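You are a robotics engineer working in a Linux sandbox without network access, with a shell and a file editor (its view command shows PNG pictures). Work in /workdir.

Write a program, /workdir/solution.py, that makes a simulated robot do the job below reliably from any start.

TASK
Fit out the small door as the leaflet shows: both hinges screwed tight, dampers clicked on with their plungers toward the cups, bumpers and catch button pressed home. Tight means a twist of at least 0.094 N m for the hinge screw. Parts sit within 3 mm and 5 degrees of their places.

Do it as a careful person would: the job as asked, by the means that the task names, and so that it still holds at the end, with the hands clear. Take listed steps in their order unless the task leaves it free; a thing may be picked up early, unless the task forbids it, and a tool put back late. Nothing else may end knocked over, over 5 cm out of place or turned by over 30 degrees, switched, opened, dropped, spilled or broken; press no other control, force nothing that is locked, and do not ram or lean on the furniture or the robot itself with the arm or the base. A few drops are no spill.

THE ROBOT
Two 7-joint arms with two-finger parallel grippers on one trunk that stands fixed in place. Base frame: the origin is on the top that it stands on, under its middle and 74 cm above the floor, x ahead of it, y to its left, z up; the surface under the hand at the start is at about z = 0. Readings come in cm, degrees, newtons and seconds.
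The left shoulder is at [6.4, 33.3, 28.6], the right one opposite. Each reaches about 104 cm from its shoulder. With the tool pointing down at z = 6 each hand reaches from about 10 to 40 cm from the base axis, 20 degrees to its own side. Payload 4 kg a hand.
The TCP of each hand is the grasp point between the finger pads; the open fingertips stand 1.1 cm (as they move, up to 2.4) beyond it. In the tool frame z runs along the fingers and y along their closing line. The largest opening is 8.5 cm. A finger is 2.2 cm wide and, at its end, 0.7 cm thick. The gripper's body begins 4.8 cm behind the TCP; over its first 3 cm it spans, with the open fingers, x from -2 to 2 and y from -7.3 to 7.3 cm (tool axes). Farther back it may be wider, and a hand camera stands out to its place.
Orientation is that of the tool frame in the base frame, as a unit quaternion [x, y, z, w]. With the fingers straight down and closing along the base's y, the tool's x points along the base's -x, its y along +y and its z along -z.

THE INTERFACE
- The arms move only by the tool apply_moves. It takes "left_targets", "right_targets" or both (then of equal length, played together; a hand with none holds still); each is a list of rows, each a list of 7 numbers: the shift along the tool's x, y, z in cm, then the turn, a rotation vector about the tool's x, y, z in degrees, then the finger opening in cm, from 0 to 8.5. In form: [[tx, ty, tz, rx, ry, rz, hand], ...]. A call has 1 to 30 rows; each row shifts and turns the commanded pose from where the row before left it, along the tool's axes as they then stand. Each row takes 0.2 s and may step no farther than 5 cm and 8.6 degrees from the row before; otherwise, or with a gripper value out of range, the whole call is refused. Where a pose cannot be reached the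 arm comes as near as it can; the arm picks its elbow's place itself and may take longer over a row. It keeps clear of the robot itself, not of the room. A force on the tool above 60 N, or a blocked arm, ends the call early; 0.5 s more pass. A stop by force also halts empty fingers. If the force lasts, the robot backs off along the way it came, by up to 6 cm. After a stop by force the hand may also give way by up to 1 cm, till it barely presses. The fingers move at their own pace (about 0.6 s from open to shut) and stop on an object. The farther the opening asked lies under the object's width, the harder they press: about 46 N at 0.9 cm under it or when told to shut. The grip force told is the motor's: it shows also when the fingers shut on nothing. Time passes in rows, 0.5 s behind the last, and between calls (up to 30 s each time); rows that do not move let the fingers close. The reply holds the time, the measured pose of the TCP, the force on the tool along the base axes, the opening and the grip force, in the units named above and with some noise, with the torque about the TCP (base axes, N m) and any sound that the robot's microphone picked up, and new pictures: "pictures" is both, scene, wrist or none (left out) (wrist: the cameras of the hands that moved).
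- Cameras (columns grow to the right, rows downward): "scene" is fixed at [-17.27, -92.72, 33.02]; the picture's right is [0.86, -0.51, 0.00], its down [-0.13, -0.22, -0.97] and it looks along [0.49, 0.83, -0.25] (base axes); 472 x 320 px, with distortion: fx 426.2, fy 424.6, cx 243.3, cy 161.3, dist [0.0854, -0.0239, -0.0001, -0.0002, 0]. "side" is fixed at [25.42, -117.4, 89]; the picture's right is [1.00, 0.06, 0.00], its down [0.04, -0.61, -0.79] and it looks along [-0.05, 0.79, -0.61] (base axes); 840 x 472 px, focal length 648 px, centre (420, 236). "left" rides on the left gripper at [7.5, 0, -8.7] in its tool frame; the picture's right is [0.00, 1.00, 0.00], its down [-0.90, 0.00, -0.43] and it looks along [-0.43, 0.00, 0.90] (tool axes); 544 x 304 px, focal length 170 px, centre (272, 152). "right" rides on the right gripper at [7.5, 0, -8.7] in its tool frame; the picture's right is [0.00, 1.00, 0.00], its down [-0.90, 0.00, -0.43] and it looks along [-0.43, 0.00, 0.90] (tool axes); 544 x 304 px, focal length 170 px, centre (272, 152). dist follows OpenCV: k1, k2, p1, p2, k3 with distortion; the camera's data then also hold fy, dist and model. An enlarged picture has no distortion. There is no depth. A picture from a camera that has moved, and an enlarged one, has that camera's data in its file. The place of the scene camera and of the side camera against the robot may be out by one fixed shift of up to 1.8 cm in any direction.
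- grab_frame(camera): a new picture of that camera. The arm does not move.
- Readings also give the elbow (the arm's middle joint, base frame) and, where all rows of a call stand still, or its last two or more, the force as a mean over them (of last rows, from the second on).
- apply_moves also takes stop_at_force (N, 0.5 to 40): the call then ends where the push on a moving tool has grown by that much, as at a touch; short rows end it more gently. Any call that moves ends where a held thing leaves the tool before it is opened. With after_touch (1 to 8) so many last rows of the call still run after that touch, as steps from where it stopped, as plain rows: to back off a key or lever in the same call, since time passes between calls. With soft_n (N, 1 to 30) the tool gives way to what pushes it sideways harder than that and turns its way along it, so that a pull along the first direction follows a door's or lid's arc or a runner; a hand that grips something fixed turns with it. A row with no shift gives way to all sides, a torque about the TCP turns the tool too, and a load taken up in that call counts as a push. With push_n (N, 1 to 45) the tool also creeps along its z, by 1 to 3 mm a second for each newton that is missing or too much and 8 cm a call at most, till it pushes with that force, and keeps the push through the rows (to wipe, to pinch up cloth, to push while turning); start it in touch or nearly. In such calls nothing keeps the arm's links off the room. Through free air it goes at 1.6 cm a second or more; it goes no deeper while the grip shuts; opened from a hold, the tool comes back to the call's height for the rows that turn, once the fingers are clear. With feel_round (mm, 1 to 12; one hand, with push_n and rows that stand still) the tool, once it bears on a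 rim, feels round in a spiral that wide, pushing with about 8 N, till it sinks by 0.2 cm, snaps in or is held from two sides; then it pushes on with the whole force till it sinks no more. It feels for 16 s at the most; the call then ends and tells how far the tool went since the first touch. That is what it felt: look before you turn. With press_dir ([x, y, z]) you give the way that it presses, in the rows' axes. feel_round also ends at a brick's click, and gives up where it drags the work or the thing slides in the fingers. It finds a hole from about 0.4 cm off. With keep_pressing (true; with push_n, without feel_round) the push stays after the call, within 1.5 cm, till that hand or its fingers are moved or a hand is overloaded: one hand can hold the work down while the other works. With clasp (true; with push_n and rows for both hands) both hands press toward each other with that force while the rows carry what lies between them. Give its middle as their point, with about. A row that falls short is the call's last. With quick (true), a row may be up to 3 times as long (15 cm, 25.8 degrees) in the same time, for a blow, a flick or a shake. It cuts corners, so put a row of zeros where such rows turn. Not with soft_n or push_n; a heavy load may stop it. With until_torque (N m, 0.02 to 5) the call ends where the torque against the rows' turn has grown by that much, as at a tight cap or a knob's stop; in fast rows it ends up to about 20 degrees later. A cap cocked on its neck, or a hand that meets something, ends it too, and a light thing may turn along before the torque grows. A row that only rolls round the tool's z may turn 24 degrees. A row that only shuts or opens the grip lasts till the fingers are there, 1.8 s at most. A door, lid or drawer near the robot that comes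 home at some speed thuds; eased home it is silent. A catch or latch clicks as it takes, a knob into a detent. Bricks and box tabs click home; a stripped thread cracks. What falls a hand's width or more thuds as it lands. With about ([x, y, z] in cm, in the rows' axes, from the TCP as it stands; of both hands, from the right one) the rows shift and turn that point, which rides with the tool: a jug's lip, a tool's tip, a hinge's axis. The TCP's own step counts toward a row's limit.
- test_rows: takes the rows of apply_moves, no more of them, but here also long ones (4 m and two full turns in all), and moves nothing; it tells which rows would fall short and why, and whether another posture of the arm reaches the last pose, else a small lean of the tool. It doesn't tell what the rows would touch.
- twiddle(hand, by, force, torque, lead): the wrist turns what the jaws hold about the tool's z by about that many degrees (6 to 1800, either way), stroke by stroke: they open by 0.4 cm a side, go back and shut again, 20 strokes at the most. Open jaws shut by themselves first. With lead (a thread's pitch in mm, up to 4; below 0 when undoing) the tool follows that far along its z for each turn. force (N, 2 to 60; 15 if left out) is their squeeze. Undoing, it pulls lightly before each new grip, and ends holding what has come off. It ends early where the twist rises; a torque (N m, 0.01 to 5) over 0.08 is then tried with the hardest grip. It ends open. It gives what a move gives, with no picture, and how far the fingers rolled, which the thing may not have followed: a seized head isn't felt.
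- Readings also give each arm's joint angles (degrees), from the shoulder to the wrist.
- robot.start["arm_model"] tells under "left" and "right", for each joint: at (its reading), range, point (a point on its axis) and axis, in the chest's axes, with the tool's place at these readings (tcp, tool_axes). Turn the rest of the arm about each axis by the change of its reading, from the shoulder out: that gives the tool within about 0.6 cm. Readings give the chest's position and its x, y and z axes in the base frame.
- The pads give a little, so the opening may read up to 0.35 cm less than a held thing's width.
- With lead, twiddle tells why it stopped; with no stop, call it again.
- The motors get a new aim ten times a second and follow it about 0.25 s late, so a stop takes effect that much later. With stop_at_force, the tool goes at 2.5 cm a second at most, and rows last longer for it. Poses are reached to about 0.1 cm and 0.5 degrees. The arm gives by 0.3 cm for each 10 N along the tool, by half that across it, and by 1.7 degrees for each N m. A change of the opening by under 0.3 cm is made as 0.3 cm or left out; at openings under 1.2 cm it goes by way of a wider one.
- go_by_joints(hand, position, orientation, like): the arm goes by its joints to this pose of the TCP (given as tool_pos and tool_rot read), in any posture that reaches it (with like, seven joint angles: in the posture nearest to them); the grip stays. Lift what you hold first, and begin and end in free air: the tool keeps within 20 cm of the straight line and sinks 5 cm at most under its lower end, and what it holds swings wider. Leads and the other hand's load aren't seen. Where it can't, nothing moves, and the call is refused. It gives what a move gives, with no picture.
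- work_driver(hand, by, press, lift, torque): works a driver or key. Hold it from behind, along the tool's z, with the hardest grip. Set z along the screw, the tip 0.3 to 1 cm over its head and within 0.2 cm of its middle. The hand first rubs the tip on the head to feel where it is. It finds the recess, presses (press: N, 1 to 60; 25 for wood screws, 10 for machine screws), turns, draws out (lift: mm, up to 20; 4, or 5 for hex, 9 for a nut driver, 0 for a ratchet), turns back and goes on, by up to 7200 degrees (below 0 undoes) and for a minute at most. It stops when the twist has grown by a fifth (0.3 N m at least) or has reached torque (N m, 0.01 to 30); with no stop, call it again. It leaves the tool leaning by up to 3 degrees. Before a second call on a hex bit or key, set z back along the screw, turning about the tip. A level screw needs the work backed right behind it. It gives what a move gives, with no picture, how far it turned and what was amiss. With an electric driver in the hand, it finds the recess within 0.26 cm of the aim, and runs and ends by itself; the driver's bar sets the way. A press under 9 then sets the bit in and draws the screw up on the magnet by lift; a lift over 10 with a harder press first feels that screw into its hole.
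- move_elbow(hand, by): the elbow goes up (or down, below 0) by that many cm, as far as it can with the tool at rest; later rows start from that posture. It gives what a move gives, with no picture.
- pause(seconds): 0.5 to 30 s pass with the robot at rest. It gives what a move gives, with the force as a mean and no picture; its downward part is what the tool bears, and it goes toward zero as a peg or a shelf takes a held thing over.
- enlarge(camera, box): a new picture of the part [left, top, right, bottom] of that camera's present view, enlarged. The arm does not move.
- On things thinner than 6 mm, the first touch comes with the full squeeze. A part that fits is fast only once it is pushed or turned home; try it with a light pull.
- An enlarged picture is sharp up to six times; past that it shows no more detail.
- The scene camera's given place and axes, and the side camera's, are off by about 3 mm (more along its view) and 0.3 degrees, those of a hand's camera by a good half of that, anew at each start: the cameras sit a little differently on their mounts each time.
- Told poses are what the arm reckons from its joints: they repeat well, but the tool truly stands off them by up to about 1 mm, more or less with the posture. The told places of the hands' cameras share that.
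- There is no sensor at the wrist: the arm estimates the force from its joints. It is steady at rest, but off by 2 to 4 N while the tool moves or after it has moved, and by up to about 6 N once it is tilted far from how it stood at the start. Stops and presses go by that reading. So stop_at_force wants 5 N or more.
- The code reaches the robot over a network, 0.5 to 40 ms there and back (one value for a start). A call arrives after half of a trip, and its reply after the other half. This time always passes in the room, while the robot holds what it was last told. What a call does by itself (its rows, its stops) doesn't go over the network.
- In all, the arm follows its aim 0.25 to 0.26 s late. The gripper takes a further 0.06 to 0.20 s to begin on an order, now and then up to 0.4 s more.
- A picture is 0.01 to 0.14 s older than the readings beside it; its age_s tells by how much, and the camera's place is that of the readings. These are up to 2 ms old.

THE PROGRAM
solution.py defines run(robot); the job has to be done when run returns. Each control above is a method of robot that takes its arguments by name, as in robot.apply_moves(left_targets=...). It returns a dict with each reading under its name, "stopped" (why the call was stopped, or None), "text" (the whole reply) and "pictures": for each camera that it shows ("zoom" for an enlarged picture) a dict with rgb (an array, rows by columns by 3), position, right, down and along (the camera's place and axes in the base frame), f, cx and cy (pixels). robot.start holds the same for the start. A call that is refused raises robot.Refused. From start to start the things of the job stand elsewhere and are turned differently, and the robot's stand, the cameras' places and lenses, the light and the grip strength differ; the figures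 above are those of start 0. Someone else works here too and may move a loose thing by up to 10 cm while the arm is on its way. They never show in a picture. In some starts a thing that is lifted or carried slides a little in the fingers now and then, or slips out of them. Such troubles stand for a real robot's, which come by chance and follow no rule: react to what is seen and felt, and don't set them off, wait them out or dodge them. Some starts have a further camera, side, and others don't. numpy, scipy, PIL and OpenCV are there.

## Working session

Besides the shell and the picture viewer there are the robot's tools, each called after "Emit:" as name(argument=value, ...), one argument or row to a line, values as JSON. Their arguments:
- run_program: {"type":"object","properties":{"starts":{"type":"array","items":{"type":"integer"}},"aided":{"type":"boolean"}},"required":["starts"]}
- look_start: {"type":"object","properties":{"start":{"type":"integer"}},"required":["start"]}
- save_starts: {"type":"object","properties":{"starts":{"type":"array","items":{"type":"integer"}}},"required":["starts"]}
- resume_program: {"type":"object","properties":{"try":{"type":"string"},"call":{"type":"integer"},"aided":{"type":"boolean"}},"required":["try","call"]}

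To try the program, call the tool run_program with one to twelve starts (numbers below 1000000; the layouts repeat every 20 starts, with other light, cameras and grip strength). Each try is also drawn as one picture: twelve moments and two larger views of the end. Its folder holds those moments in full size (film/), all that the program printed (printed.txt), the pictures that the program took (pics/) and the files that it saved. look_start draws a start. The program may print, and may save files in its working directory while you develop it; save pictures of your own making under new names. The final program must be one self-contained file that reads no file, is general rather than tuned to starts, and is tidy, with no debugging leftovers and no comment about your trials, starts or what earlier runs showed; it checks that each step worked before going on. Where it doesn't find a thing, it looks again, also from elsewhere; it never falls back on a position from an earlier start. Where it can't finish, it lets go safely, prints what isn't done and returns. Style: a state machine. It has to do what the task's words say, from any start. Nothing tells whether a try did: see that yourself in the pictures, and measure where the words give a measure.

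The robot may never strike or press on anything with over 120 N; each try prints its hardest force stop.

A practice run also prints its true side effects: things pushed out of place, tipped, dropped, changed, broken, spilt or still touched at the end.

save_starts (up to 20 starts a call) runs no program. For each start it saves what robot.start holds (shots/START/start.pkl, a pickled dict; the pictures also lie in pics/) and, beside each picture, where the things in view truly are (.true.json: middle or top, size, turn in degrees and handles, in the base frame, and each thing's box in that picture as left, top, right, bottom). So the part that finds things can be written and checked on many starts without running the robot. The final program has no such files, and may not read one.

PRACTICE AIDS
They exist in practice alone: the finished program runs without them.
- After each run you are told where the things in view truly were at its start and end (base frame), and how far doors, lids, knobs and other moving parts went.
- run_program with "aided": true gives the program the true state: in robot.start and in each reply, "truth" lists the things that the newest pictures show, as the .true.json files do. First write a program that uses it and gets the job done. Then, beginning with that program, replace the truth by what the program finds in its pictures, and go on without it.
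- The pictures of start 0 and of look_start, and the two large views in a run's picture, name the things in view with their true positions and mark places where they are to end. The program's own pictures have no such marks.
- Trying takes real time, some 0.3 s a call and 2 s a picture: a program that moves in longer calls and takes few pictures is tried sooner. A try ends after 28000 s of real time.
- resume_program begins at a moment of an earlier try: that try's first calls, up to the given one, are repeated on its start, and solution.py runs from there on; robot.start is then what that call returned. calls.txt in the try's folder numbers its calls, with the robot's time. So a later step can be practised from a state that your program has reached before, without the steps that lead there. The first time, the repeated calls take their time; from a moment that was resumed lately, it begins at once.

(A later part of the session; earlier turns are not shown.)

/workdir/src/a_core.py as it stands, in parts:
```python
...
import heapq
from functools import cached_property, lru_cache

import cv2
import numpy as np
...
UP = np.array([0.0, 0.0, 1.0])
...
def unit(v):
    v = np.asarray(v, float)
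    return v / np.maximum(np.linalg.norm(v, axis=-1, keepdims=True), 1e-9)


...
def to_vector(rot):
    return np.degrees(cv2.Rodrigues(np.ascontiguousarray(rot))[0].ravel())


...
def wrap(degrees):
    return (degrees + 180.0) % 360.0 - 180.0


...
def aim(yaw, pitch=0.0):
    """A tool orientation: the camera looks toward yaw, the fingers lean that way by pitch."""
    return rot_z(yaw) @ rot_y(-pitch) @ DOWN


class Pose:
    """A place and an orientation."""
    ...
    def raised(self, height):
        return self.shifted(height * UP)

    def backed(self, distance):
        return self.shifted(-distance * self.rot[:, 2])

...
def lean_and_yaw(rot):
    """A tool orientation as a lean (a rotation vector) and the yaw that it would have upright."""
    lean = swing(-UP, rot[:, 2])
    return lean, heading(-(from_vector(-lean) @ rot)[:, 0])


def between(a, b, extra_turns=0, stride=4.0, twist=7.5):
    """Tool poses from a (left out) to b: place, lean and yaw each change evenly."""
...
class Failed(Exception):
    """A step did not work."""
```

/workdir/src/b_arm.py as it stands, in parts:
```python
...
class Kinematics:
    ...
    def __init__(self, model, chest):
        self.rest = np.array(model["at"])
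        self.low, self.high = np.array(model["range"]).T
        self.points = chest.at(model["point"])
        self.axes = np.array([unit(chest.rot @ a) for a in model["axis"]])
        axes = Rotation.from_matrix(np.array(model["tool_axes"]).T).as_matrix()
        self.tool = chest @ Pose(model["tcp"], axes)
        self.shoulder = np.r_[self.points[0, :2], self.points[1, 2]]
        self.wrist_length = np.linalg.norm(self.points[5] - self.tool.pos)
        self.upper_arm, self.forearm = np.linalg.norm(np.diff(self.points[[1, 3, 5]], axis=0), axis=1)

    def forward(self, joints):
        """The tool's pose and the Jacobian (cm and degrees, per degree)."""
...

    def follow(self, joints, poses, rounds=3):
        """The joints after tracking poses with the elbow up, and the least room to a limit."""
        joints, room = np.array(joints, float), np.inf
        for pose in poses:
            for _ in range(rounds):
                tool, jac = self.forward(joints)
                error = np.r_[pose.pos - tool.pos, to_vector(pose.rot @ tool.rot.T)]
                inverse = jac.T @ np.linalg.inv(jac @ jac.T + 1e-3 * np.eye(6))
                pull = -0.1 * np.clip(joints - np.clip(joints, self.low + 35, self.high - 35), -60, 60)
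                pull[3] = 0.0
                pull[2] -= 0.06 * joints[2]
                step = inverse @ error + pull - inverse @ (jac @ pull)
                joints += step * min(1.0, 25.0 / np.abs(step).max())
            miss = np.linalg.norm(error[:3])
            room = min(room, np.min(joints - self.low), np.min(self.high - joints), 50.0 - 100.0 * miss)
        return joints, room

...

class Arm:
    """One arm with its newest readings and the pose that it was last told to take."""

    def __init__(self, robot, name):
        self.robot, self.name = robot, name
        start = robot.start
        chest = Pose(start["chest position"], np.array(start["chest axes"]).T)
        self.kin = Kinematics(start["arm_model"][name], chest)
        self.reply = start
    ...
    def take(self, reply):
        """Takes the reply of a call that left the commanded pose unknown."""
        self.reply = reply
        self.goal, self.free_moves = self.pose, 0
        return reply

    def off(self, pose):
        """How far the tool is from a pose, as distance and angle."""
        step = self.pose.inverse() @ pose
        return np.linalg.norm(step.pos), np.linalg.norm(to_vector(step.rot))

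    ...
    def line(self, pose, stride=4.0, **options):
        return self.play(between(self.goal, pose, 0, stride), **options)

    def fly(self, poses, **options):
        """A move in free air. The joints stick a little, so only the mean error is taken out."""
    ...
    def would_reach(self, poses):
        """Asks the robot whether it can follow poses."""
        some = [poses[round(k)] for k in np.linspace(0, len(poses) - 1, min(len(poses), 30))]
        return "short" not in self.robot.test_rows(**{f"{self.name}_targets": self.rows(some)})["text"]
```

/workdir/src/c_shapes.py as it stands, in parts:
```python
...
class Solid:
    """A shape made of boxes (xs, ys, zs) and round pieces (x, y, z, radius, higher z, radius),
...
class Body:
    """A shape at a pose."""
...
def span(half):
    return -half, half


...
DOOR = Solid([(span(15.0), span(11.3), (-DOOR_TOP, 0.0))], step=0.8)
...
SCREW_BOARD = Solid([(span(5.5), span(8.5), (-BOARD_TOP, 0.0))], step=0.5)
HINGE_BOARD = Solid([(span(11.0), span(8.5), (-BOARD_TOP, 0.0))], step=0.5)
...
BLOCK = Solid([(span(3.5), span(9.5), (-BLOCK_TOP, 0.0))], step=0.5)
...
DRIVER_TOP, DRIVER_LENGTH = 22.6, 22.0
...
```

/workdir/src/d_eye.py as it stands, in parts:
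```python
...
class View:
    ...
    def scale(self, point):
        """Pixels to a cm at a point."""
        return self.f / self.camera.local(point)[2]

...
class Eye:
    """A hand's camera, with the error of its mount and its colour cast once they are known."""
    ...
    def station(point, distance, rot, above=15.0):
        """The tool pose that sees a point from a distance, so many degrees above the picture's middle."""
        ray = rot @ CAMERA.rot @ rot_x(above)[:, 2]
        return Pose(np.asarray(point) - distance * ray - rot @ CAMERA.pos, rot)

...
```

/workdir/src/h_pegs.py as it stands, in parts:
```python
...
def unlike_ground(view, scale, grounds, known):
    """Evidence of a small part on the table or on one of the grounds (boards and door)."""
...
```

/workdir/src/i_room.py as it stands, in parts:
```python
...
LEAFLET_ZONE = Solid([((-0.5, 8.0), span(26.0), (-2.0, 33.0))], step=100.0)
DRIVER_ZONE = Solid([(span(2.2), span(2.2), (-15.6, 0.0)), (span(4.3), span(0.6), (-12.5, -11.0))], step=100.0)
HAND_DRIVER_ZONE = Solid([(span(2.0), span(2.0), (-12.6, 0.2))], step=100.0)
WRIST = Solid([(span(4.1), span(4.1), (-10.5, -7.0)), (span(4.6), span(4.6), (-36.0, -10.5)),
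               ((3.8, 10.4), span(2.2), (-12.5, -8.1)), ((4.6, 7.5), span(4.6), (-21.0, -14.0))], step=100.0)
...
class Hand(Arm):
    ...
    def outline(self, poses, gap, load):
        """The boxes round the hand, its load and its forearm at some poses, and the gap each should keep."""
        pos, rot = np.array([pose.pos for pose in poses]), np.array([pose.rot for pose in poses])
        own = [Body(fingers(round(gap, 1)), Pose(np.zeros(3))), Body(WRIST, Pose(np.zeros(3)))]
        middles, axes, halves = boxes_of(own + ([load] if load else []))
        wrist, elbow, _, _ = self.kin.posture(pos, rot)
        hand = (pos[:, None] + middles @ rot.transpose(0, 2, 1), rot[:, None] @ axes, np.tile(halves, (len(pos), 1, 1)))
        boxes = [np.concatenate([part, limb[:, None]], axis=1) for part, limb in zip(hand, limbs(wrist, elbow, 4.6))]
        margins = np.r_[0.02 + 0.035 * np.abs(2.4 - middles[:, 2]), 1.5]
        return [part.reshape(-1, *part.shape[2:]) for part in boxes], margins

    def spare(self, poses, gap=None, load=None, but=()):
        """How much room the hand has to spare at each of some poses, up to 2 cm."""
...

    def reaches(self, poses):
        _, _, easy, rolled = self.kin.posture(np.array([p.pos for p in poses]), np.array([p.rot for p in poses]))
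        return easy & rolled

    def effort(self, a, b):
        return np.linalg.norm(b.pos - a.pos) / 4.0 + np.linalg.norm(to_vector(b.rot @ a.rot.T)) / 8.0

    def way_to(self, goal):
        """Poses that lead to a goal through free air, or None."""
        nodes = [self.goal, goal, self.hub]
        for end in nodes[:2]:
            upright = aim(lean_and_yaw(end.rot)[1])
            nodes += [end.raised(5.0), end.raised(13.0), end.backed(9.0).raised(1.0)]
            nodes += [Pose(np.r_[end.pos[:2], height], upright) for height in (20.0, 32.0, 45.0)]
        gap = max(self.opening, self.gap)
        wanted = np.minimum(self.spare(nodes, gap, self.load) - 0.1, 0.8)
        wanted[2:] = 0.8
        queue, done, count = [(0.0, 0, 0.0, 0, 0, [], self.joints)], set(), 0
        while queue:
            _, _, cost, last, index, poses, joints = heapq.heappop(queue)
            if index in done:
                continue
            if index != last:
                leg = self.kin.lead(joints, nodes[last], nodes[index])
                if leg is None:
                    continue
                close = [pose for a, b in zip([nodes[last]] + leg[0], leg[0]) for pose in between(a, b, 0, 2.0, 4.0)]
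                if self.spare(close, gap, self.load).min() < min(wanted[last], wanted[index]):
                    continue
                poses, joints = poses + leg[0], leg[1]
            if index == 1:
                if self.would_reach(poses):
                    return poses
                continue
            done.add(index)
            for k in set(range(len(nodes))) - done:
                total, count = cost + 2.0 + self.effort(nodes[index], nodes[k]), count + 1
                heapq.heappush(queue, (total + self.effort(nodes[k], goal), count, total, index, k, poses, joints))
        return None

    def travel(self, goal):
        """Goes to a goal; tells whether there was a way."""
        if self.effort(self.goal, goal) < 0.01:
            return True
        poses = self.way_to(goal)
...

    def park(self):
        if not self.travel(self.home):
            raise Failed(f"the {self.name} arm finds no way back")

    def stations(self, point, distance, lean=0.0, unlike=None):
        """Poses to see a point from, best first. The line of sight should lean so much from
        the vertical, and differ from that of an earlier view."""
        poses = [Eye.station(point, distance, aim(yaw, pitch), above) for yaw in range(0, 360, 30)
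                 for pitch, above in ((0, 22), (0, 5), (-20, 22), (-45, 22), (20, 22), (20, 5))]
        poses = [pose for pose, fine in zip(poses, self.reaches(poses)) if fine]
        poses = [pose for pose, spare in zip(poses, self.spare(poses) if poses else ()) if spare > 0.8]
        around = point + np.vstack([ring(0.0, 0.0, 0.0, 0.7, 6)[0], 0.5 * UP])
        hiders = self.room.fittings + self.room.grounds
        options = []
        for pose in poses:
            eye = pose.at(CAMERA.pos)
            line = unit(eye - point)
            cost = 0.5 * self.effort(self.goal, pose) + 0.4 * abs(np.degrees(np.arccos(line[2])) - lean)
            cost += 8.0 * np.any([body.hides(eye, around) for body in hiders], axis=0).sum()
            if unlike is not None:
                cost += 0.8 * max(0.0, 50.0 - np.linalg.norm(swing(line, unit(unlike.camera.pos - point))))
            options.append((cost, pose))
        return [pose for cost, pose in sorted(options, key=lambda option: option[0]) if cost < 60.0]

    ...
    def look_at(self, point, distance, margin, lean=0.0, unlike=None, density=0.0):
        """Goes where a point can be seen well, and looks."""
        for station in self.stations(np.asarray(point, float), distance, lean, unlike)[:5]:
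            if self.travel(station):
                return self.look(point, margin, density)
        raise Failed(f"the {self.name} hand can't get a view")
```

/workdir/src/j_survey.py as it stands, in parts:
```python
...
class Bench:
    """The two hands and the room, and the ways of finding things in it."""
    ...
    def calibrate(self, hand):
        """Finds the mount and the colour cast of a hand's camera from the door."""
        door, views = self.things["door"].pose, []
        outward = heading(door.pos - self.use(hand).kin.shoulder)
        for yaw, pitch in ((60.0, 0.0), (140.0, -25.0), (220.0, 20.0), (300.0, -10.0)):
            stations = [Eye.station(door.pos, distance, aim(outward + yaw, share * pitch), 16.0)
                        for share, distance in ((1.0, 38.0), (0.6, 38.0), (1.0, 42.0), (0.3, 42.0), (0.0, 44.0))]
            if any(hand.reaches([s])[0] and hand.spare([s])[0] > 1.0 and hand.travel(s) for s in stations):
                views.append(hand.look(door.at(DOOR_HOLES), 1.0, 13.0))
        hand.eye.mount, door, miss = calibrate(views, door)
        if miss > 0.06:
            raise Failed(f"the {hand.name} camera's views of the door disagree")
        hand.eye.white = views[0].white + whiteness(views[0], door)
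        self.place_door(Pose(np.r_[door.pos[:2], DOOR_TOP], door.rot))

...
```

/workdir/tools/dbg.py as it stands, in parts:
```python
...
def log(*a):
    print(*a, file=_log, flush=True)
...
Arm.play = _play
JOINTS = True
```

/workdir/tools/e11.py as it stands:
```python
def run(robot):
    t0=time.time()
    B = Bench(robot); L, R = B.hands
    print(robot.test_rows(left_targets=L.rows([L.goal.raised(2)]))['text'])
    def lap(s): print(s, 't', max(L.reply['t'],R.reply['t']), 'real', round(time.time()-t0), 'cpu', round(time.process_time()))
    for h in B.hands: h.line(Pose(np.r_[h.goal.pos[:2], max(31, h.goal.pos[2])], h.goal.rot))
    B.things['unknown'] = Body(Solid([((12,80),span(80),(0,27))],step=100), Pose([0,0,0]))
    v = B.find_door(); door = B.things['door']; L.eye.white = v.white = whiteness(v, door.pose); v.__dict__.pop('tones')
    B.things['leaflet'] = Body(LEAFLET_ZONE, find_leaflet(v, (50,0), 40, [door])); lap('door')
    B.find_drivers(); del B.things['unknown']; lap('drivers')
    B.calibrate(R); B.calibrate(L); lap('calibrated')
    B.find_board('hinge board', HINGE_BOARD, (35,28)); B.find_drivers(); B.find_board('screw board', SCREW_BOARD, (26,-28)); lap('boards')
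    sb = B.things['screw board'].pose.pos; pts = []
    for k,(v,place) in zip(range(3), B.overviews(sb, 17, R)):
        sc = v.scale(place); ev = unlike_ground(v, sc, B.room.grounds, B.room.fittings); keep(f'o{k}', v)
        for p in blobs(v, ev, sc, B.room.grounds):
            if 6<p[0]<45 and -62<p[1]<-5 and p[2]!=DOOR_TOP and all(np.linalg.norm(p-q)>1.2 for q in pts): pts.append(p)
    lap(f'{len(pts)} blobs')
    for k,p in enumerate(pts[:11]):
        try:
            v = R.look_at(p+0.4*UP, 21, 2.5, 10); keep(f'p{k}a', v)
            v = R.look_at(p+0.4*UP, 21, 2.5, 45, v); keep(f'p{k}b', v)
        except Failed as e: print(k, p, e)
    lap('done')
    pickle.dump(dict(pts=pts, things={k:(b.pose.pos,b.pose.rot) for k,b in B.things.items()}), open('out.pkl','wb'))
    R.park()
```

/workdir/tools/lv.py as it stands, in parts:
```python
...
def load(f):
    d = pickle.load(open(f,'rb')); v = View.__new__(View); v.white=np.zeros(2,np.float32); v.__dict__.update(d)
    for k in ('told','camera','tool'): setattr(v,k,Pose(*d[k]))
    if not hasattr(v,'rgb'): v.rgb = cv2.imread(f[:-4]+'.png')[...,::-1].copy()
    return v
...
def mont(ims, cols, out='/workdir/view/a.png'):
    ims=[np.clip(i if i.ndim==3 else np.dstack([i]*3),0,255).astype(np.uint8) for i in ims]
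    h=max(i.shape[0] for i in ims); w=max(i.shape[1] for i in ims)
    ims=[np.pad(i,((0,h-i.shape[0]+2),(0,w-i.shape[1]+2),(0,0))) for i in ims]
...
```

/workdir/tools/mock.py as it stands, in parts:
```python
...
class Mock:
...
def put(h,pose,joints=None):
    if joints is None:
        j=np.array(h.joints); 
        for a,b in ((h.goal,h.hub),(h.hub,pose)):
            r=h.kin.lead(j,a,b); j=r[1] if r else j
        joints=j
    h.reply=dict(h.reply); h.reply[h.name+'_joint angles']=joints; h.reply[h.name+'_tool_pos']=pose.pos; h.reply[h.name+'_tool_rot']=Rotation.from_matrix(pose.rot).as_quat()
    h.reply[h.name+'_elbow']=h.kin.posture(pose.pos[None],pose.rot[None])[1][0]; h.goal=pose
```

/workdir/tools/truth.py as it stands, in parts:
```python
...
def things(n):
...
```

```bash
cd /workdir; python3 - <<'E'
s=open('/workdir/src/b_arm.py').read()
i=s.index('    def follow(self'); j=s.index('class Arm:')
s=s[:i]+'''    def follow(self, joints, poses, rounds=2):
        """The joints after tracking poses with the least motion, and the least room to a limit."""
        joints, room = np.array(joints, float), np.inf
        for pose in poses:
            for _ in range(rounds):
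                tool, jac = self.forward(joints)
                error = np.r_[pose.pos - tool.pos, to_vector(pose.rot @ tool.rot.T)]
                step = jac.T @ np.linalg.solve(jac @ jac.T + 1e-3 * np.eye(6), error)
                joints += step * min(1.0, 40.0 / (np.abs(step).max() + 1e-9))
            room = min(room, np.min(joints - self.low), np.min(self.high - joints), 25.0 - np.abs(step).max())
        return joints, room

    def posture(self, poses):
        """The joints, wrists and elbows that take the tool to some poses with the elbow raised."""
        pos, rot = np.array([pose.pos for pose in poses]), np.array([pose.rot for pose in poses])
        wrist = pos - self.wrist_length * rot[:, :, 2]
        length, way = np.linalg.norm(wrist - self.shoulder, axis=1), unit(wrist - self.shoulder)
        side = unit(np.cross(UP, way))
        along = (self.upper_arm ** 2 - self.forearm ** 2 + length ** 2) / (2.0 * length)
        out = np.sqrt(np.maximum(self.upper_arm ** 2 - along ** 2, 0.0))
        elbow = self.shoulder + along[:, None] * way + out[:, None] * np.cross(way, side)
        upper, fore = unit(elbow - self.shoulder), unit(wrist - elbow)
        pivot = unit(np.cross(fore, rot[:, :, 2]))
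        pivot *= np.sign(np.sum(pivot * side, axis=1))[:, None]

        def angle(a, b, axis):
            return np.degrees(np.arctan2(np.sum(np.cross(a, b) * axis, axis=1), np.sum(a * b, axis=1)))

        joints = [angle(side, np.array([0.0, 1.0, 0.0]), UP), angle(UP, upper, side), 0.0 * length,
                  angle(upper, fore, side), angle(side, pivot, fore), angle(fore, rot[:, :, 2], pivot),
                  angle(-pivot, rot[:, :, 1], rot[:, :, 2])]
        return np.column_stack(joints), wrist, elbow

    def reaches(self, poses):
        """Which poses are within easy reach."""
        joints, wrist, _ = self.posture(poses)
        return (np.all(np.abs(joints[:, [0, 3, 5, 6]]) < (150.0, 141.5, 110.0, 163.0), axis=1) & (joints[:, 3] > 25.0)
                & (np.linalg.norm((wrist - self.shoulder)[:, :2], axis=1) > 16.0))

    def lead(self, joints, a, b):
        """The poses from a to b with the wrist rolling the way that its limit allows,
        and the joints at their end; None where there is no such way."""
        wanted = min(4.0, np.min(np.minimum(joints - self.low, self.high - joints)) - 1.0)
        for extra in (0, -1, 1):
            poses = between(a, b, extra)
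            if len(poses) < 50:
                end, room = self.follow(joints, poses)
                if room > wanted:
                    return poses, end
        return None


'''+s[j:]
s+='''
    def swing_to(self, pose):
        """Goes to a pose by the joints, which also brings the elbow up; tells whether it could."""
        try:
            self.reply = self.robot.go_by_joints(
                hand=self.name, position=pose.pos.tolist(), like=self.kin.posture([pose])[0][0].tolist(),
                orientation=Rotation.from_matrix(pose.rot).as_quat().tolist())
        except self.robot.Refused:
            return False
        self.take(self.reply)
        return self.off(pose)[0] < 1.0
'''
open('/workdir/src/b_arm.py','w').write(s)

s=open('/workdir/src/i_room.py').read()
s=s.replace("wrist, elbow, _, _ = self.kin.posture(pos, rot)","_, wrist, elbow = self.kin.posture(poses)")
i=s.index('    def reaches(self'); j=s.index('    def park(self')
s=s[:i]+'''    def effort(self, a, b):
        return np.linalg.norm(b.pos - a.pos) / 4.0 + np.linalg.norm(to_vector(b.rot @ a.rot.T)) / 8.0

    def leg(self, a, b, joints, spare):
        """The poses from a to b (none where it is best done by the joints) and the joints
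        at the end; None where the way is barred."""
        long_load = self.load is not None and self.load.solid is DRIVER_IN_HAND
        if min(a.pos[2], b.pos[2]) > 29.0 and max(a.rot[2, 2], b.rot[2, 2]) < -0.85 and not long_load:
            return ([], self.kin.posture([b])[0][0]) if self.kin.reaches([b])[0] else None
        leg = self.kin.lead(joints, a, b)
        if leg is None or (abs(leg[1][2]) > max(45.0, abs(joints[2]) + 10.0) and not long_load):
            return None
        close = [pose for p, q in zip([a] + leg[0], leg[0]) for pose in between(p, q, 0, 2.0, 4.0)]
        return leg if self.spare(close, max(self.opening, self.gap), self.load).min() > spare else None

    def way_to(self, goal):
        """The legs that lead to a goal through free air, each with its end, or None."""
        nodes = [self.goal, goal, self.hub]
        for end in nodes[:2]:
            upright = aim(lean_and_yaw(end.rot)[1])
            nodes += [end.raised(5.0), end.raised(13.0), end.backed(9.0).raised(1.0)]
            nodes += [Pose(np.r_[end.pos[:2], height], upright) for height in (20.0, 31.0, 44.0)]
        wanted = np.minimum(self.spare(nodes, max(self.opening, self.gap), self.load) - 0.15, 0.8)
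        wanted[2:] = 0.8
        queue, done, count = [(0.0, 0, 0.0, 0, 0, [], self.joints)], set(), 0
        while queue:
            _, _, cost, last, index, legs, joints = heapq.heappop(queue)
            if index in done:
                continue
            if index != last:
                leg = self.leg(nodes[last], nodes[index], joints, min(wanted[last], wanted[index]))
                if leg is None:
                    continue
                legs, joints = legs + [(leg[0], nodes[index])], leg[1]
            if index == 1:
                return legs
            done.add(index)
            for k in set(range(len(nodes))) - done:
                total, count = cost + 2.0 + self.effort(nodes[index], nodes[k]), count + 1
                heapq.heappush(queue, (total + self.effort(nodes[k], goal), count, total, index, k, legs, joints))
        return None

    def travel(self, goal):
        """Goes to a goal; tells whether there was a way."""
        if self.effort(self.goal, goal) < 0.2:
            return self.line(goal)
        legs, poses = self.way_to(goal), []
        for rows, end in (legs or []) + [([], None)]:
            poses += rows
            if poses and not rows:
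                if not self.would_reach(poses):
                    return False
                if not self.fly(poses):
                    raise Failed(f"the {self.name} arm was held up on its way")
                poses = []
            if end and not rows and not self.swing_to(end):
                return False
        return legs is not None

'''+s[j:]
s=s.replace("        if not self.travel(self.home):","        if self.off(self.home)[0] > 2.0 and not self.travel(self.home):")
s=s.replace("zip(poses, self.reaches(poses))","zip(poses, self.kin.reaches(poses))")
s=s.replace("WRIST = Solid(","DRIVER_IN_HAND = Solid([(span(2.1), span(2.1), (-13.4, 0.0)), (span(4.3), span(0.6), (-12.5, -11.0)),\n                        (span(0.9), span(0.9), (-17.0, -13.4)), (span(0.3), span(0.3), (-DRIVER_LENGTH, -17.0))], step=100.0)\nWRIST = Solid(")
open('/workdir/src/i_room.py','w').write(s)
s=open('/workdir/src/j_survey.py').read()
s=s.replace("hand.reaches([s])","hand.kin.reaches([s])")
open('/workdir/src/j_survey.py','w').write(s)
s=open('/workdir/tools/mock.py').read()
i=s.index('    if joints is None'); j=s.index('    h.reply=dict')
s=s[:i]+"    if joints is None: joints=h.kin.posture([pose])[0][0]\n"+s[j:]
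s=s.replace("h.kin.posture(pose.pos[None],pose.rot[None])[1][0]","h.kin.posture([pose])[2][0]")
open('/workdir/tools/mock.py','w').write(s)
s=open('/workdir/tools/dbg.py').read()
s=s.replace("JOINTS = True","""JOINTS = False
_sw = Arm.swing_to
def _swing(self, pose):
    t=max(self.reply['t'], self.other.reply['t']); j=self.joints; ok=_sw(self,pose)
    if JOINTS or not ok: log('  swing', self.name, pose.pos, ok, j.round(0), self.joints.round(0), f"{self.reply['t']-t:.1f}s", self.pose.pos-pose.pos)
    return ok
Arm.swing_to=_swing""")
open('/workdir/tools/dbg.py','w').write(s)
E
cat > /tmp/a.py <<'E'
exec(open('/workdir/tools/mock.py').read())
B=Bench(Mock(11)); L,R=B.hands
for h in (L,R):
  for p in (Pose([30,0,5],aim(65,-68)),Pose([30,10,30],aim(100,20)),Pose([20,-10,10],aim(-150,-30)),Pose([40,-10,10],aim(170,-68))):
    j=h.kin.posture([p])[0][0]; t=h.kin.forward(j)[0]; print(j.round(0), t.pos-p.pos, to_vector(t.rot@p.rot.T), h.kin.reaches([p]))
E
python3 /tmp/a.py; sed -i 's/    t0=time.time()/    global JOINTS; JOINTS=True; t0=time.time()/' tools/e11.py; tools/mk tools/e11.py
```

```text
[  11.   62.    0.  118.  -76.   68. -179.] [ 0.01 -0.12  0.01] [-0.01  0.01  0.  ] [False]
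[52. 17.  0. 91.  9. 90. 26.] [-0.1  -0.07 -0.01] [ 0.01  0.   -0.  ] [ True]
[  89.   43.    0.   93.   29.   63. -137.] [-0.13  0.02 -0.01] [0.01 0.   0.  ] [ True]
[ 81.  55.   0. 118. -74. -66.   8.] [-0.1  -0.03  0.01] [0.01 0.01 0.01] [ True]
[-59.  85.   0.  35.  -8. 128. 173.] [  0.11 -65.94   0.02] [   0.    0. -130.] [False]
[-52.  16.   0.  92.  17.  59. 124.] [  0.1  -85.93  -0.01] [ -0.     0.   159.99] [ True]
[-88.  20.   0. 158.  61. -29.  -4.] [  0.1  -45.99  -0.  ] [ -0.     0.   -60.01] [False]
[-78.  55.   0. 136.  84. -69.  12.] [  0.09 -45.97   0.01] [-0.    0.   19.99] [ True]
```

```bash
cd /workdir; python3 - <<'E'
s=open('/workdir/src/b_arm.py').read()
s=s.replace("        self.upper_arm, self.forearm =","        self.senses = np.where(np.arange(7) % 2, 1.0, -np.sign(self.axes[0, 2]))\n        self.upper_arm, self.forearm =")
s=s.replace('''        """The joints, wrists and elbows that take the tool to some poses with the elbow raised."""''','''        """The joints (with the wrist plain, and flipped over), the wrists and the elbows
        that take the tool to some poses with the elbow raised."""''')
s=s.replace('''        return np.column_stack(joints), wrist, elbow
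''','''        plain = np.column_stack(joints) * self.senses
        return np.array([plain, wrap(plain * (1, 1, 1, 1, 1, -1, 1) + (0, 0, 0, 0, 180, 0, 180))]), wrist, elbow

    @staticmethod
    def easy(joints):
        return np.all(np.abs(joints) < (150.0, 120.0, 90.0, 141.5, 163.0, 110.0, 163.0), axis=-1) & (joints[..., 3] > 25.0)
''')
s=s.replace('''        return (np.all(np.abs(joints[:, [0, 3, 5, 6]]) < (150.0, 141.5, 110.0, 163.0), axis=1) & (joints[:, 3] > 25.0)
                & (np.linalg.norm((wrist - self.shoulder)[:, :2], axis=1) > 16.0))''','''        return self.easy(joints).any(0) & (np.linalg.norm((wrist - self.shoulder)[:, :2], axis=1) > 16.0)''')
s=s.replace('''    def swing_to(self, pose):
        """Goes to a pose by the joints, which also brings the elbow up; tells whether it could."""''','''    def swing_to(self, pose, joints):
        """Goes to a pose by the joints; tells whether it could."""''')
s=s.replace("like=self.kin.posture([pose])[0][0].tolist(),","like=joints.tolist(),")
open('/workdir/src/b_arm.py','w').write(s)

s=open('/workdir/src/i_room.py').read()
i=s.index('    def leg(self'); j=s.index('    def park(self')
s=s[:i]+'''    def leg(self, a, b, joints, flipped, spare):
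        """The poses from a to b (none where both are high enough to go by the joints) and
        the joints at the end; None where the way is barred."""
        long_load = self.load is not None and self.load.solid is DRIVER_IN_HAND
        if min(a.pos[2], b.pos[2]) > 29.0 and not long_load:
            postures = self.kin.posture([b])[0][:, 0][::-1 if flipped else 1]
            easy = postures[self.kin.easy(postures)]
            return ([], easy[0]) if self.kin.reaches([b])[0] else None
        leg = None if flipped else self.kin.lead(joints, a, b)
        if leg is None or (abs(leg[1][2]) > max(40.0, abs(joints[2]) + 10.0) and not long_load):
            return None
        close = [pose for p, q in zip([a] + leg[0], leg[0]) for pose in between(p, q, 0, 2.0, 4.0)]
        return leg if self.spare(close, max(self.opening, self.gap), self.load).min() > spare else None

    def way_to(self, goal):
        """The legs (poses, joints at the end, end) that lead to a goal through free air, or None."""
        nodes = [self.goal, goal, self.hub]
        for end in nodes[:2]:
            upright = aim(lean_and_yaw(end.rot)[1])
            nodes += [Pose(np.r_[end.pos[:2], height], upright) for height in (20.0, 31.0, 44.0)]
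            nodes += [end.raised(5.0), end.raised(13.0), end.backed(9.0).raised(1.0),
                      end.raised(max(30.0 - end.pos[2], 2.0))]
        nodes.append(nodes[-1])
        wanted = np.minimum(self.spare(nodes, max(self.opening, self.gap), self.load) - 0.15, 0.8)
        wanted[2:] = 0.8
        queue, done, count = [(0.0, 0, 0.0, 0, 0, [], self.joints)], set(), 0
        while queue:
            _, _, cost, last, index, legs, joints = heapq.heappop(queue)
            if index in done:
                continue
            if index != last:
                leg = self.leg(nodes[last], nodes[index], joints, index == len(nodes) - 1,
                               min(wanted[last], wanted[index]))
                if leg is None or (index == 1 and not self.kin.comfortable(leg[1])):
                    continue
                legs, joints = legs + [(*leg, nodes[index])], leg[1]
            if index == 1:
                return legs
            done.add(index)
            for k in set(range(len(nodes))) - done:
                total, count = cost + 2.0 + self.effort(nodes[index], nodes[k]), count + 1
                heapq.heappush(queue, (total + self.effort(nodes[k], goal), count, total, index, k, legs, joints))
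        return None

    def travel(self, goal):
        """Goes to a goal; tells whether there was a way."""
        if self.effort(self.goal, goal) < 0.2:
            return self.line(goal)
        legs = self.way_to(goal)
        for by_rows, stage in groupby(legs or [], key=lambda leg: bool(leg[0])):
            stage = list(stage)
            poses = [pose for leg in stage for pose in leg[0]]
            if not (self.would_reach(poses) if by_rows else all(self.swing_to(end, joints) for _, joints, end in stage)):
                return False
            if by_rows and not self.fly(poses):
                raise Failed(f"the {self.name} arm was held up on its way")
        return legs is not None

'''+s[j:]
open('/workdir/src/i_room.py','w').write(s)
s=open('/workdir/src/b_arm.py').read()
s=s.replace('''    def reaches(self, poses):''','''    def comfortable(self, joints):
        """Whether the wrist's joints have room left for fine work."""
        return np.all(np.abs(joints[4:]) < self.high[4:] - (8.0, 4.0, 8.0))

    def reaches(self, poses):''')
open('/workdir/src/b_arm.py','w').write(s)
s=open('/workdir/src/a_core.py').read()
s=s.replace("from functools import cached_property, lru_cache\n","from functools import cached_property, lru_cache\nfrom itertools import groupby\n")
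open('/workdir/src/a_core.py','w').write(s)
s=open('/workdir/tools/mock.py').read()
s=s.replace("joints=h.kin.posture([pose])[0][0]","joints=h.kin.posture([pose])[0][0,0]")
open('/workdir/tools/mock.py','w').write(s)
s=open('/workdir/tools/dbg.py').read()
s=s.replace("def _swing(self, pose):","def _swing(self, pose, jj):").replace("_sw(self,pose)","_sw(self,pose,jj)")
open('/workdir/tools/dbg.py','w').write(s)
E
cat > /tmp/a.py <<'E'
exec(open('/workdir/tools/mock.py').read())
import time
B=Bench(Mock(11)); L,R=B.hands
put(L,L.home); put(R,R.home)
for h in (L,R):
  for p in (Pose([30,0,5],aim(65,-68)),Pose([30,10,30],aim(100,20)),Pose([20,-10,10],aim(-150,-30)),Pose([40,-10,10],aim(170,-68))):
    js=h.kin.posture([p])[0][:,0]; t=h.kin.forward(js[1])[0]; t0=time.time(); w=h.way_to(p)
    print(js[0].round(0), np.linalg.norm(t.pos-p.pos).round(1), np.linalg.norm(to_vector(t.rot@p.rot.T)).round(1), h.kin.reaches([p]), w and [(len(a),int(e.pos[2])) for a,j,e in w], w and w[-1][1].round(0), round(time.time()-t0,1))
E
python3 /tmp/a.py;  tools/mk tools/e11.py
```

```text
[  11.   62.    0.  118.  -76.   68. -179.] 0.1 0.0 [ True] [(0, 30), (7, 5)] [ 10.  63.  -1. 118. 104. -67.   1.] 0.4
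[52. 17.  0. 91.  9. 90. 26.] 0.1 0.0 [ True] [(0, 30)] [52. 17.  0. 91.  9. 90. 26.] 0.0
[  89.   43.    0.   93.   29.   63. -137.] 0.1 0.0 [ True] [(0, 30), (5, 10)] [  90.   43.    1.   93.   29.   63. -136.] 0.2
[ 81.  55.   0. 118. -74. -66.   8.] 0.1 0.0 [ True] None None 0.9
[  59.   85.   -0.   35.    8.  128. -173.] 0.1 0.0 [False] None None 1.3
[  52.   16.   -0.   92.  -17.   59. -124.] 0.1 0.0 [ True] [(0, 30)] [  52.   16.   -0.   92.  -17.   59. -124.] 0.0
[ 88.  20.  -0. 158. -61. -29.   4.] 0.1 0.0 [False] None None 1.0
[ 78.  55.  -0. 136. -84. -69. -12.] 0.1 0.0 [ True] None None 0.6
```

Emit:
run_program(
  starts=[11],
)

```text
start 11: the program ran to its end; ended at 237 s after 181 calls; force stops 0; side effects: none; picture: runs/021_start11/film.png
truly, at the start (base frame, cm): small door middle [29.8, 0.5, 1.0], turned -83.0 degrees; soft-close hinge middle [31.7, 33.7, 2.4], turned -85.0 degrees; soft-close hinge middle [32.4, 25.3, 2.4], turned -85.0 degrees; clip-on damper middle [21.7, 32.8, 3.7], turned -85.0 degrees; clip-on damper middle [22.5, 24.4, 3.7], turned -85.0 degrees; hinge screw middle [17.8, -40.7, 0.3], turned -153.0 degrees; hinge screw middle [11.4, -40.7, 0.3], turned -147.0 degrees; push-in bumper middle [27.4, -18.4, 0.6], turned 30.0 degrees; push-in bumper middle [20.5, -37.2, 0.6], turned 157.0 degrees; catch button middle [29.8, -23.4, 0.8], turned -174.0 degrees; cross screwdriver middle [34.7, -31.9, 10.1], turned -88.0 degrees; electric cross screwdriver middle [34.2, -23.4, 15.9], turned -88.0 degrees; way bar (green end pushed in: it drives in; red: o middle [33.8, -23.4, 10.8], slid to 0.5 (shut -0.5, open 0.5); electric cross screwdriver shaft middle [34.3, -23.3, 5.5], turned to 0.0 degrees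 (shut 0.0, open 360.0); tool block middle [34.5, -27.5, 3.5], turned -88.0 degrees; door leaflet middle [55.1, -1.9, 13.3], turned -90.0 degrees
truly, at the end (base frame, cm): small door middle [29.8, 0.5, 1.0], turned -83.0 degrees; soft-close hinge middle [31.7, 33.7, 2.4], turned -85.0 degrees; soft-close hinge middle [32.4, 25.3, 2.4], turned -85.0 degrees; clip-on damper middle [21.7, 32.8, 3.7], turned -85.0 degrees; clip-on damper middle [22.5, 24.4, 3.7], turned -85.0 degrees; hinge screw middle [18.5, -21.5, 2.3], turned -90.0 degrees; hinge screw middle [17.8, -40.7, 0.3], turned -153.0 degrees; hinge screw middle [11.4, -40.7, 0.3], turned -147.0 degrees; hinge screw middle [14.0, -24.7, 0.3], turned 112.0 degrees; push-in bumper middle [27.4, -18.4, 0.6], turned 30.0 degrees; push-in bumper middle [20.5, -37.2, 0.6], turned 157.0 degrees; catch button middle [29.8, -23.4, 0.8], turned -174.0 degrees; cross screwdriver middle [34.7, -31.9, 10.1], turned -88.0 degrees; electric cross screwdriver middle [34.2, -23.4, 15.9], turned -88.0 degrees; way bar (green end pushed in: it drives in; red: o middle [33.8, -23.4, 10.8], slid to 0.5 (shut -0.5, open 0.5); hinge board middle [28.4, 29.2, 1.7], turned -85.0 degrees
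truly, parts that move: way bar (green end pushed in: it drives in; red: o slides from -5 (shut) to 5 (open) mm: 5 at the start, 5 to 5 on the way, 5 at the end; electric cross screwdriver shaft turns from 0 (shut) to 360 (open) degrees: 0 at the start, 0 to 0 on the way, 0 at the end
every row is in reach
door t 25.6 real 13 cpu 1
drivers t 38.7 real 19 cpu 1
calibrated t 95.5 real 51 cpu 1
boards t 114.2 real 65 cpu 2
15 blobs t 123.3 real 76 cpu 4
10 [ 11.44 -40.68   0.  ] the right hand can't get a view
done t 230.9 real 150 cpu 11
```

```bash
cd /workdir; cat runs/021_start11/log.txt | sed 's/  */ /g; s/\. / /g; s/00000000*[0-9]*//g' | cut -c1-200 | head -70
```

```text
 swing right [ 26 -56 33.] True [-55 42 -99 95 41 92 135.] [-58 -0 -8 102 -0 78 5.] 7.3s [-0.01 0.01 -0.04]
 swing left [32 -2 36.] True [ 5 19 -32 80 10 84 143.] [ 57 22 1 70 4 95 -146.] 15.2s [-0.02 0.01 0 ]
 swing left [26 56 33.] True [ 57 22 1 70 4 95 -146.] [-37 -1 13 103 0 78 4.] 8.4s [0.02 0.01 0.03]
 swing right [ 36 -28 32.] True [-58 -0 -8 102 -0 78 5.] [-25 1 -35 103 1 76 -10.] 3.7s [ 0.03 0.06 -0.02]
 swing right [29.3 1.58 30.68] True [-26 1 -35 103 1 76 -10.] [ 54 16 -2 88 0 76 -121.] 6.5s [-0.02 0.05 -0.02]
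 swing right [21.44 -1.71 29.38] True [ 54 15 -2 88 0 76 -121.] [ 66 2 -9 110 15 62 -67.] 3.5s [-0.01 0.05 0 ]
 swing right [29.12 9.11 29.37] True [ 66 2 -9 110 15 62 -67.] [ 66 38 -2 58 10 102 27.] 5.4s [ 0.03 0.01 -0.02]
 swing right [36 -0.13 30.03] True [ 66 38 -2 58 10 102 27.] [ 42 24 0 78 -8 85 133.] 6.1s [ 0.02 -0.05 0.01]
 swing right [ 26 -56 33.] True [ 43 24 0 78 -8 85 133.] [-39 -1 10 103 0 78 4.] 7.3s [0.01 0 0 ]
 swing left [30.87 0.65 30.68] True [-37 -1 13 103 0 78 4.] [ 50 14 -3 90 1 76 120.] 6.6s [-0.01 -0.02 -0.06]
 play left 14 [30.55 13.77 27.46] [-24.94 1.71 0 ] 86.08105025139358 real [ 28 -2 15 121 -29 60 95.] model [ 30 -2 16 121 -28 60 94.]
 play left 15 [38.07 -1.57 29.37] [ 4.81 19.41 -0 ] 166.0810502513936 real [ 51 37 20 61 -18 103 -20.] model [ 50 37 17 61 -17 102 -21.]
 swing left [27.12 -5.16 30.03] True [ 51 37 20 61 -18 103 -20.] [ 67 23 2 80 7 84 -133.] 6.5s [-0.01 0.03 0.01]
 swing left [36 28 32.] True [ 67 23 2 80 7 84 -133.] [ 20 -0 10 104 -0 76 -9.] 7.1s [0.02 0.01 0.03]
 swing left [26 56 33.] True [ 20 -0 10 104 -0 76 -9.] [-36 -1 13 103 0 77 4.] 3.9s [ 0.03 0.03 -0.01]
 swing right [ 36 -28 32.] True [-39 -1 10 103 0 78 4.] [ -8 0 -18 104 0 76 -9.] 2.9s [0.04 0.04 0 ]
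 swing right [ 27 -28 32.] True [ -9 0 -18 104 0 76 -9.] [ 13 -12 -0 115 0 78 -13.] 1.8s [-0.04 -0.03 0.06]
 swing right [ 36 -28 32.] True [ 13 -12 -0 115 0 78 -13.] [ 11 0 2 104 0 76 -9.] 1.8s [ 0.02 -0.03 0.02]
 swing right [27 -8 32.] True [ 11 -0 2 104 0 76 -9.] [ 45 3 -5 101 0 76 -50.] 3.3s [-0.01 0.02 0.01]
 play right 6 [36.23 -5.72 12.66] [ 0 -0 0.] 180.0 real [ 43 27 2 109 -1 44 -41.] model [ 40 27 -2 109 1 44 -43.]
 play right 10 [44.26 -2.59 10.76] [-17.32 10 0 ] -120. real [ 37 50 -10 71 13 79 10.] model [ 37 50 -10 71 13 79 10.]
 play right 4 [ 40.55 -11.16 13.27] [ 0 -0 0.] -120. real [ 21 27 -15 108 10 46 19.] model [ 21 27 -15 108 10 46 18.]
 play right 19 [ 37.02 -11.03 12.66] [ 0 -20 0.] 2.842170943040401e-14 real [ 23 22 -30 129 58 31 80.] model [ 23 22 -30 129 57 31 81.]
 play right 36 [ 24.39 -15.21 9.79] [-17.32 -10 0 ] 119.99999999999997 real [ 82 24 23 132 14 36 -132.] model [ 80 24 21 132 15 37 -133.]
 play right 8 [ 29.41 -10.83 4.67] [-45 0 0.] 90. real [ 78 56 27 97 2 69 -146.] model [ 78 56 27 96 2 70 -146.]
 play right 5 [27.18 -8.32 9.79] [-20 0 0.] 89.99999999999999 real [ 77 34 26 112 -2 53 -141.] model [ 77 34 25 112 -2 53 -141.]
 play right 22 [ 28.98 -15.23 10.76] [-17.32 10 0 ] -120. real [ 30 31 -18 114 16 57 2.] model [ 30 31 -18 114 16 57 1.]
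 play right 24 [ 23.66 -15.77 14.86] [ 0 -0 0.] 119.99999999999999 real [ 39 7 -5 134 1 39 -106.] model [ 40 7 -4 134 1 39 -105.]
 play right 10 [26.77 -8.09 6.87] [-45 0 0.] 90.0 real [ 72 52 10 93 11 76 -159.] model [ 70 52 6 93 14 77 -162.]
 play right 8 [21.96 -2.29 14.56] [ 0 -0 0.] 90. real [ 65 18 3 119 -2 43 -151.] model [ 64 18 2 119 -1 43 -151.]
 play right 10 [ 25.09 -10.32 12.66] [10 17.32 -0 ] 150.0 real [ 18 23 -16 124 -17 45 -51.] model [ 18 23 -17 124 -17 44 -52.]
 play right 12 [ 18.89 -36.33 14.05] [10 17.32 -0 ] 150.0 real [-15 10 7 139 -5 51 -4.] model [-16 10 7 139 -5 51 -4.]
 play right 17 [ 13.78 -48.48 30 ] [ 38.97 -22.5 0 ] -120. real [-64 13 38 114 -19 100 169.] model [-64 13 38 114 -19 100 169.]
 swing right [ 13.78 -48.48 30 ] False [-64 13 38 114 -19 100 169.] [-64 13 38 114 -19 100 169.] 0.0s [0.02 0.05 0.01]
 play right 20 [ 22.12 -40.29 10.76] [17.32 10 -0 ] 120. real [ -9 21 36 137 -23 48 4.] model [ -9 21 37 137 -24 48 5.]
 way right [ 22.12 -40.29 10.76] -> [ 16.69 -39.05 14.05] [17.32 10 -0 ] 119.99999999999999 None 0.7s
 play right 6 [ 16.09 -39.65 30 ] [10 17.32 -0 ] 150.0 real [ 4 -12 29 121 4 90 -7.] model [ 6 -12 31 121 4 90 -8.]
 swing right [ 16.09 -39.65 30 ] True [ 4 -12 29 121 4 90 -7.] [-32 -9 0 120 1 90 2.] 2.2s [ 0.03 -0.01 0.02]
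 play right 4 [ 16.09 -39.65 14.05] [10 17.32 -0 ] 150.0 real [-31 9 1 140 1 51 2.] model [-32 9 0 140 1 51 1.]
 way right [ 16.06 -39.65 14.01] -> [ 17.52 -27.41 4.67] [-45 0 0.] 90.0 None 1.4s
 way right [ 16.06 -39.65 14.01] -> [ 6.2 -47.02 4.67] [ 22.5 -38.97 0 ] -150.0 None 1.4s
 way right [ 16.06 -39.65 14.01] -> [ 10.99 -51.8 4.67] [ 38.97 -22.5 0 ] -120. None 0.7s
 play right 10 [ 17.52 -44.09 10.76] [20 -0 0.] 90.0 real [-49 17 16 141 -19 43 -8.] model [-50 17 16 141 -19 43 -9.]
 play right 5 [ 17.52 -44.09 30 ] [19.93 -0.04 0 ] 89.91772012513273 real [-43 -8 17 118 -8 86 -29.] model [-43 -7 17 118 -8 86 -29.]
 swing right [ 18.23 -15.07 30 ] True [-43 -8 17 118 -8 86 -29.] [ 50 -11 -4 118 -1 74 -144.] 6.5s [ 0.01 0.03 -0.03]
 play right 4 [ 18.23 -15.07 14.86] [ 0 -0 0.] 90.0 real [ 49 3 -7 139 1 38 -146.] model [ 51 3 -5 139 0 38 -146.]
 play right 22 [ 21.35 -19.49 12.96] [-10 17.32 0 ] -150.0 real [ 32 19 -7 128 -1 53 -8.] model [ 30 20 -10 128 0 53 -9.]
 play right 5 [ 15.44 -21.8 10.76] [-17.32 10 0 ] -120. real [ 42 18 -14 139 8 44 -3.] model [ 42 18 -14 139 8 44 -3.]
 play right 5 [ 15.44 -21.81 30 ] [-17.28 10.01 0 ] -119.98951794474475 real [ 36 -6 -15 117 1 88 8.] model [ 37 -6 -15 116 1 89 8.]
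 swing right [ 26 -56 33.] True [ 36 -6 -15 117 1 88 8.] [-32 -1 17 103 0 78 4.] 4.6s [-0.03 -0.01 0.02]
```

```bash
cd /workdir; python3 - <<'E'
s=open('/workdir/src/i_room.py').read()
s=s.replace('''        poses = [Eye.station(point, distance, aim(yaw, pitch), above) for yaw in range(0, 360, 30)
                 for pitch, above in ((0, 22), (0, 5), (-20, 22), (-45, 22), (20, 22), (20, 5))]''','''        poses = [Eye.station(point, distance + more, aim(yaw, pitch), above) for yaw in range(0, 360, 30)
                 for pitch, above in ((0, 22), (0, 5), (-20, 22), (-45, 22), (20, 22), (20, 5)) for more in (0, 7, 16)]''')
s=s.replace('''            cost += 8.0 * np.any(''','''            cost += 0.9 * (np.linalg.norm(eye - point) - distance)
            cost += 8.0 * np.any(''')
s=s.replace("if spare > 0.8]","if spare > 1.0]")
s=s.replace('''        for station in self.stations(np.asarray(point, float), distance, lean, unlike)[:5]:''','''        for station in self.stations(np.asarray(point, float), distance, lean, unlike)[:8]:''')
s=s.replace('''            if not (self.would_reach(poses) if by_rows else all(self.swing_to(end, joints) for _, joints, end in stage)):
                return False
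            if by_rows and not self.fly(poses):
                raise Failed(f"the {self.name} arm was held up on its way")
''','''            if not by_rows:
                _, joints, end = stage[-1]
                if not self.swing_to(end, joints):
                    if not (self.swing_to(self.hub, self.kin.posture([self.hub])[0][0, 0]) and self.swing_to(end, joints)):
                        return False
            elif not self.would_reach(poses):
                return False
            elif not self.fly(poses):
                raise Failed(f"the {self.name} arm was held up on its way")
''')
open('/workdir/src/i_room.py','w').write(s)
E
cat > /tmp/a.py <<'E'
exec(open('/workdir/tools/mock.py').read())
o=pickle.load(open('runs/021_start11/out.pkl','rb'))
S={'door':DOOR,'leaflet':LEAFLET_ZONE,'driver':DRIVER_ZONE,'hand driver':HAND_DRIVER_ZONE,'block':BLOCK,'hinge board':HINGE_BOARD,'screw board':SCREW_BOARD}
B=Bench(Mock(11)); B.things.update({k:Body(S[k],Pose(*p)) for k,p in o['things'].items()})
ims=[]
for k in range(3):
    v=load(f'runs/021_start11/o{k}.pkl'); v.rgb=v.rgb.astype(np.float32); sc=v.scale(np.array([26,v.tool.pos[1],0])); ev=unlike_ground(v,sc,B.room.grounds,B.room.fittings)
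    if k<2: ims+=[cv2.resize(x,None,fx=.7,fy=.7,interpolation=cv2.INTER_AREA) for x in (v.rgb,ev*127+128)]
mont(ims,2)
E
python3 /tmp/a.py
```

```text
(no output)
```

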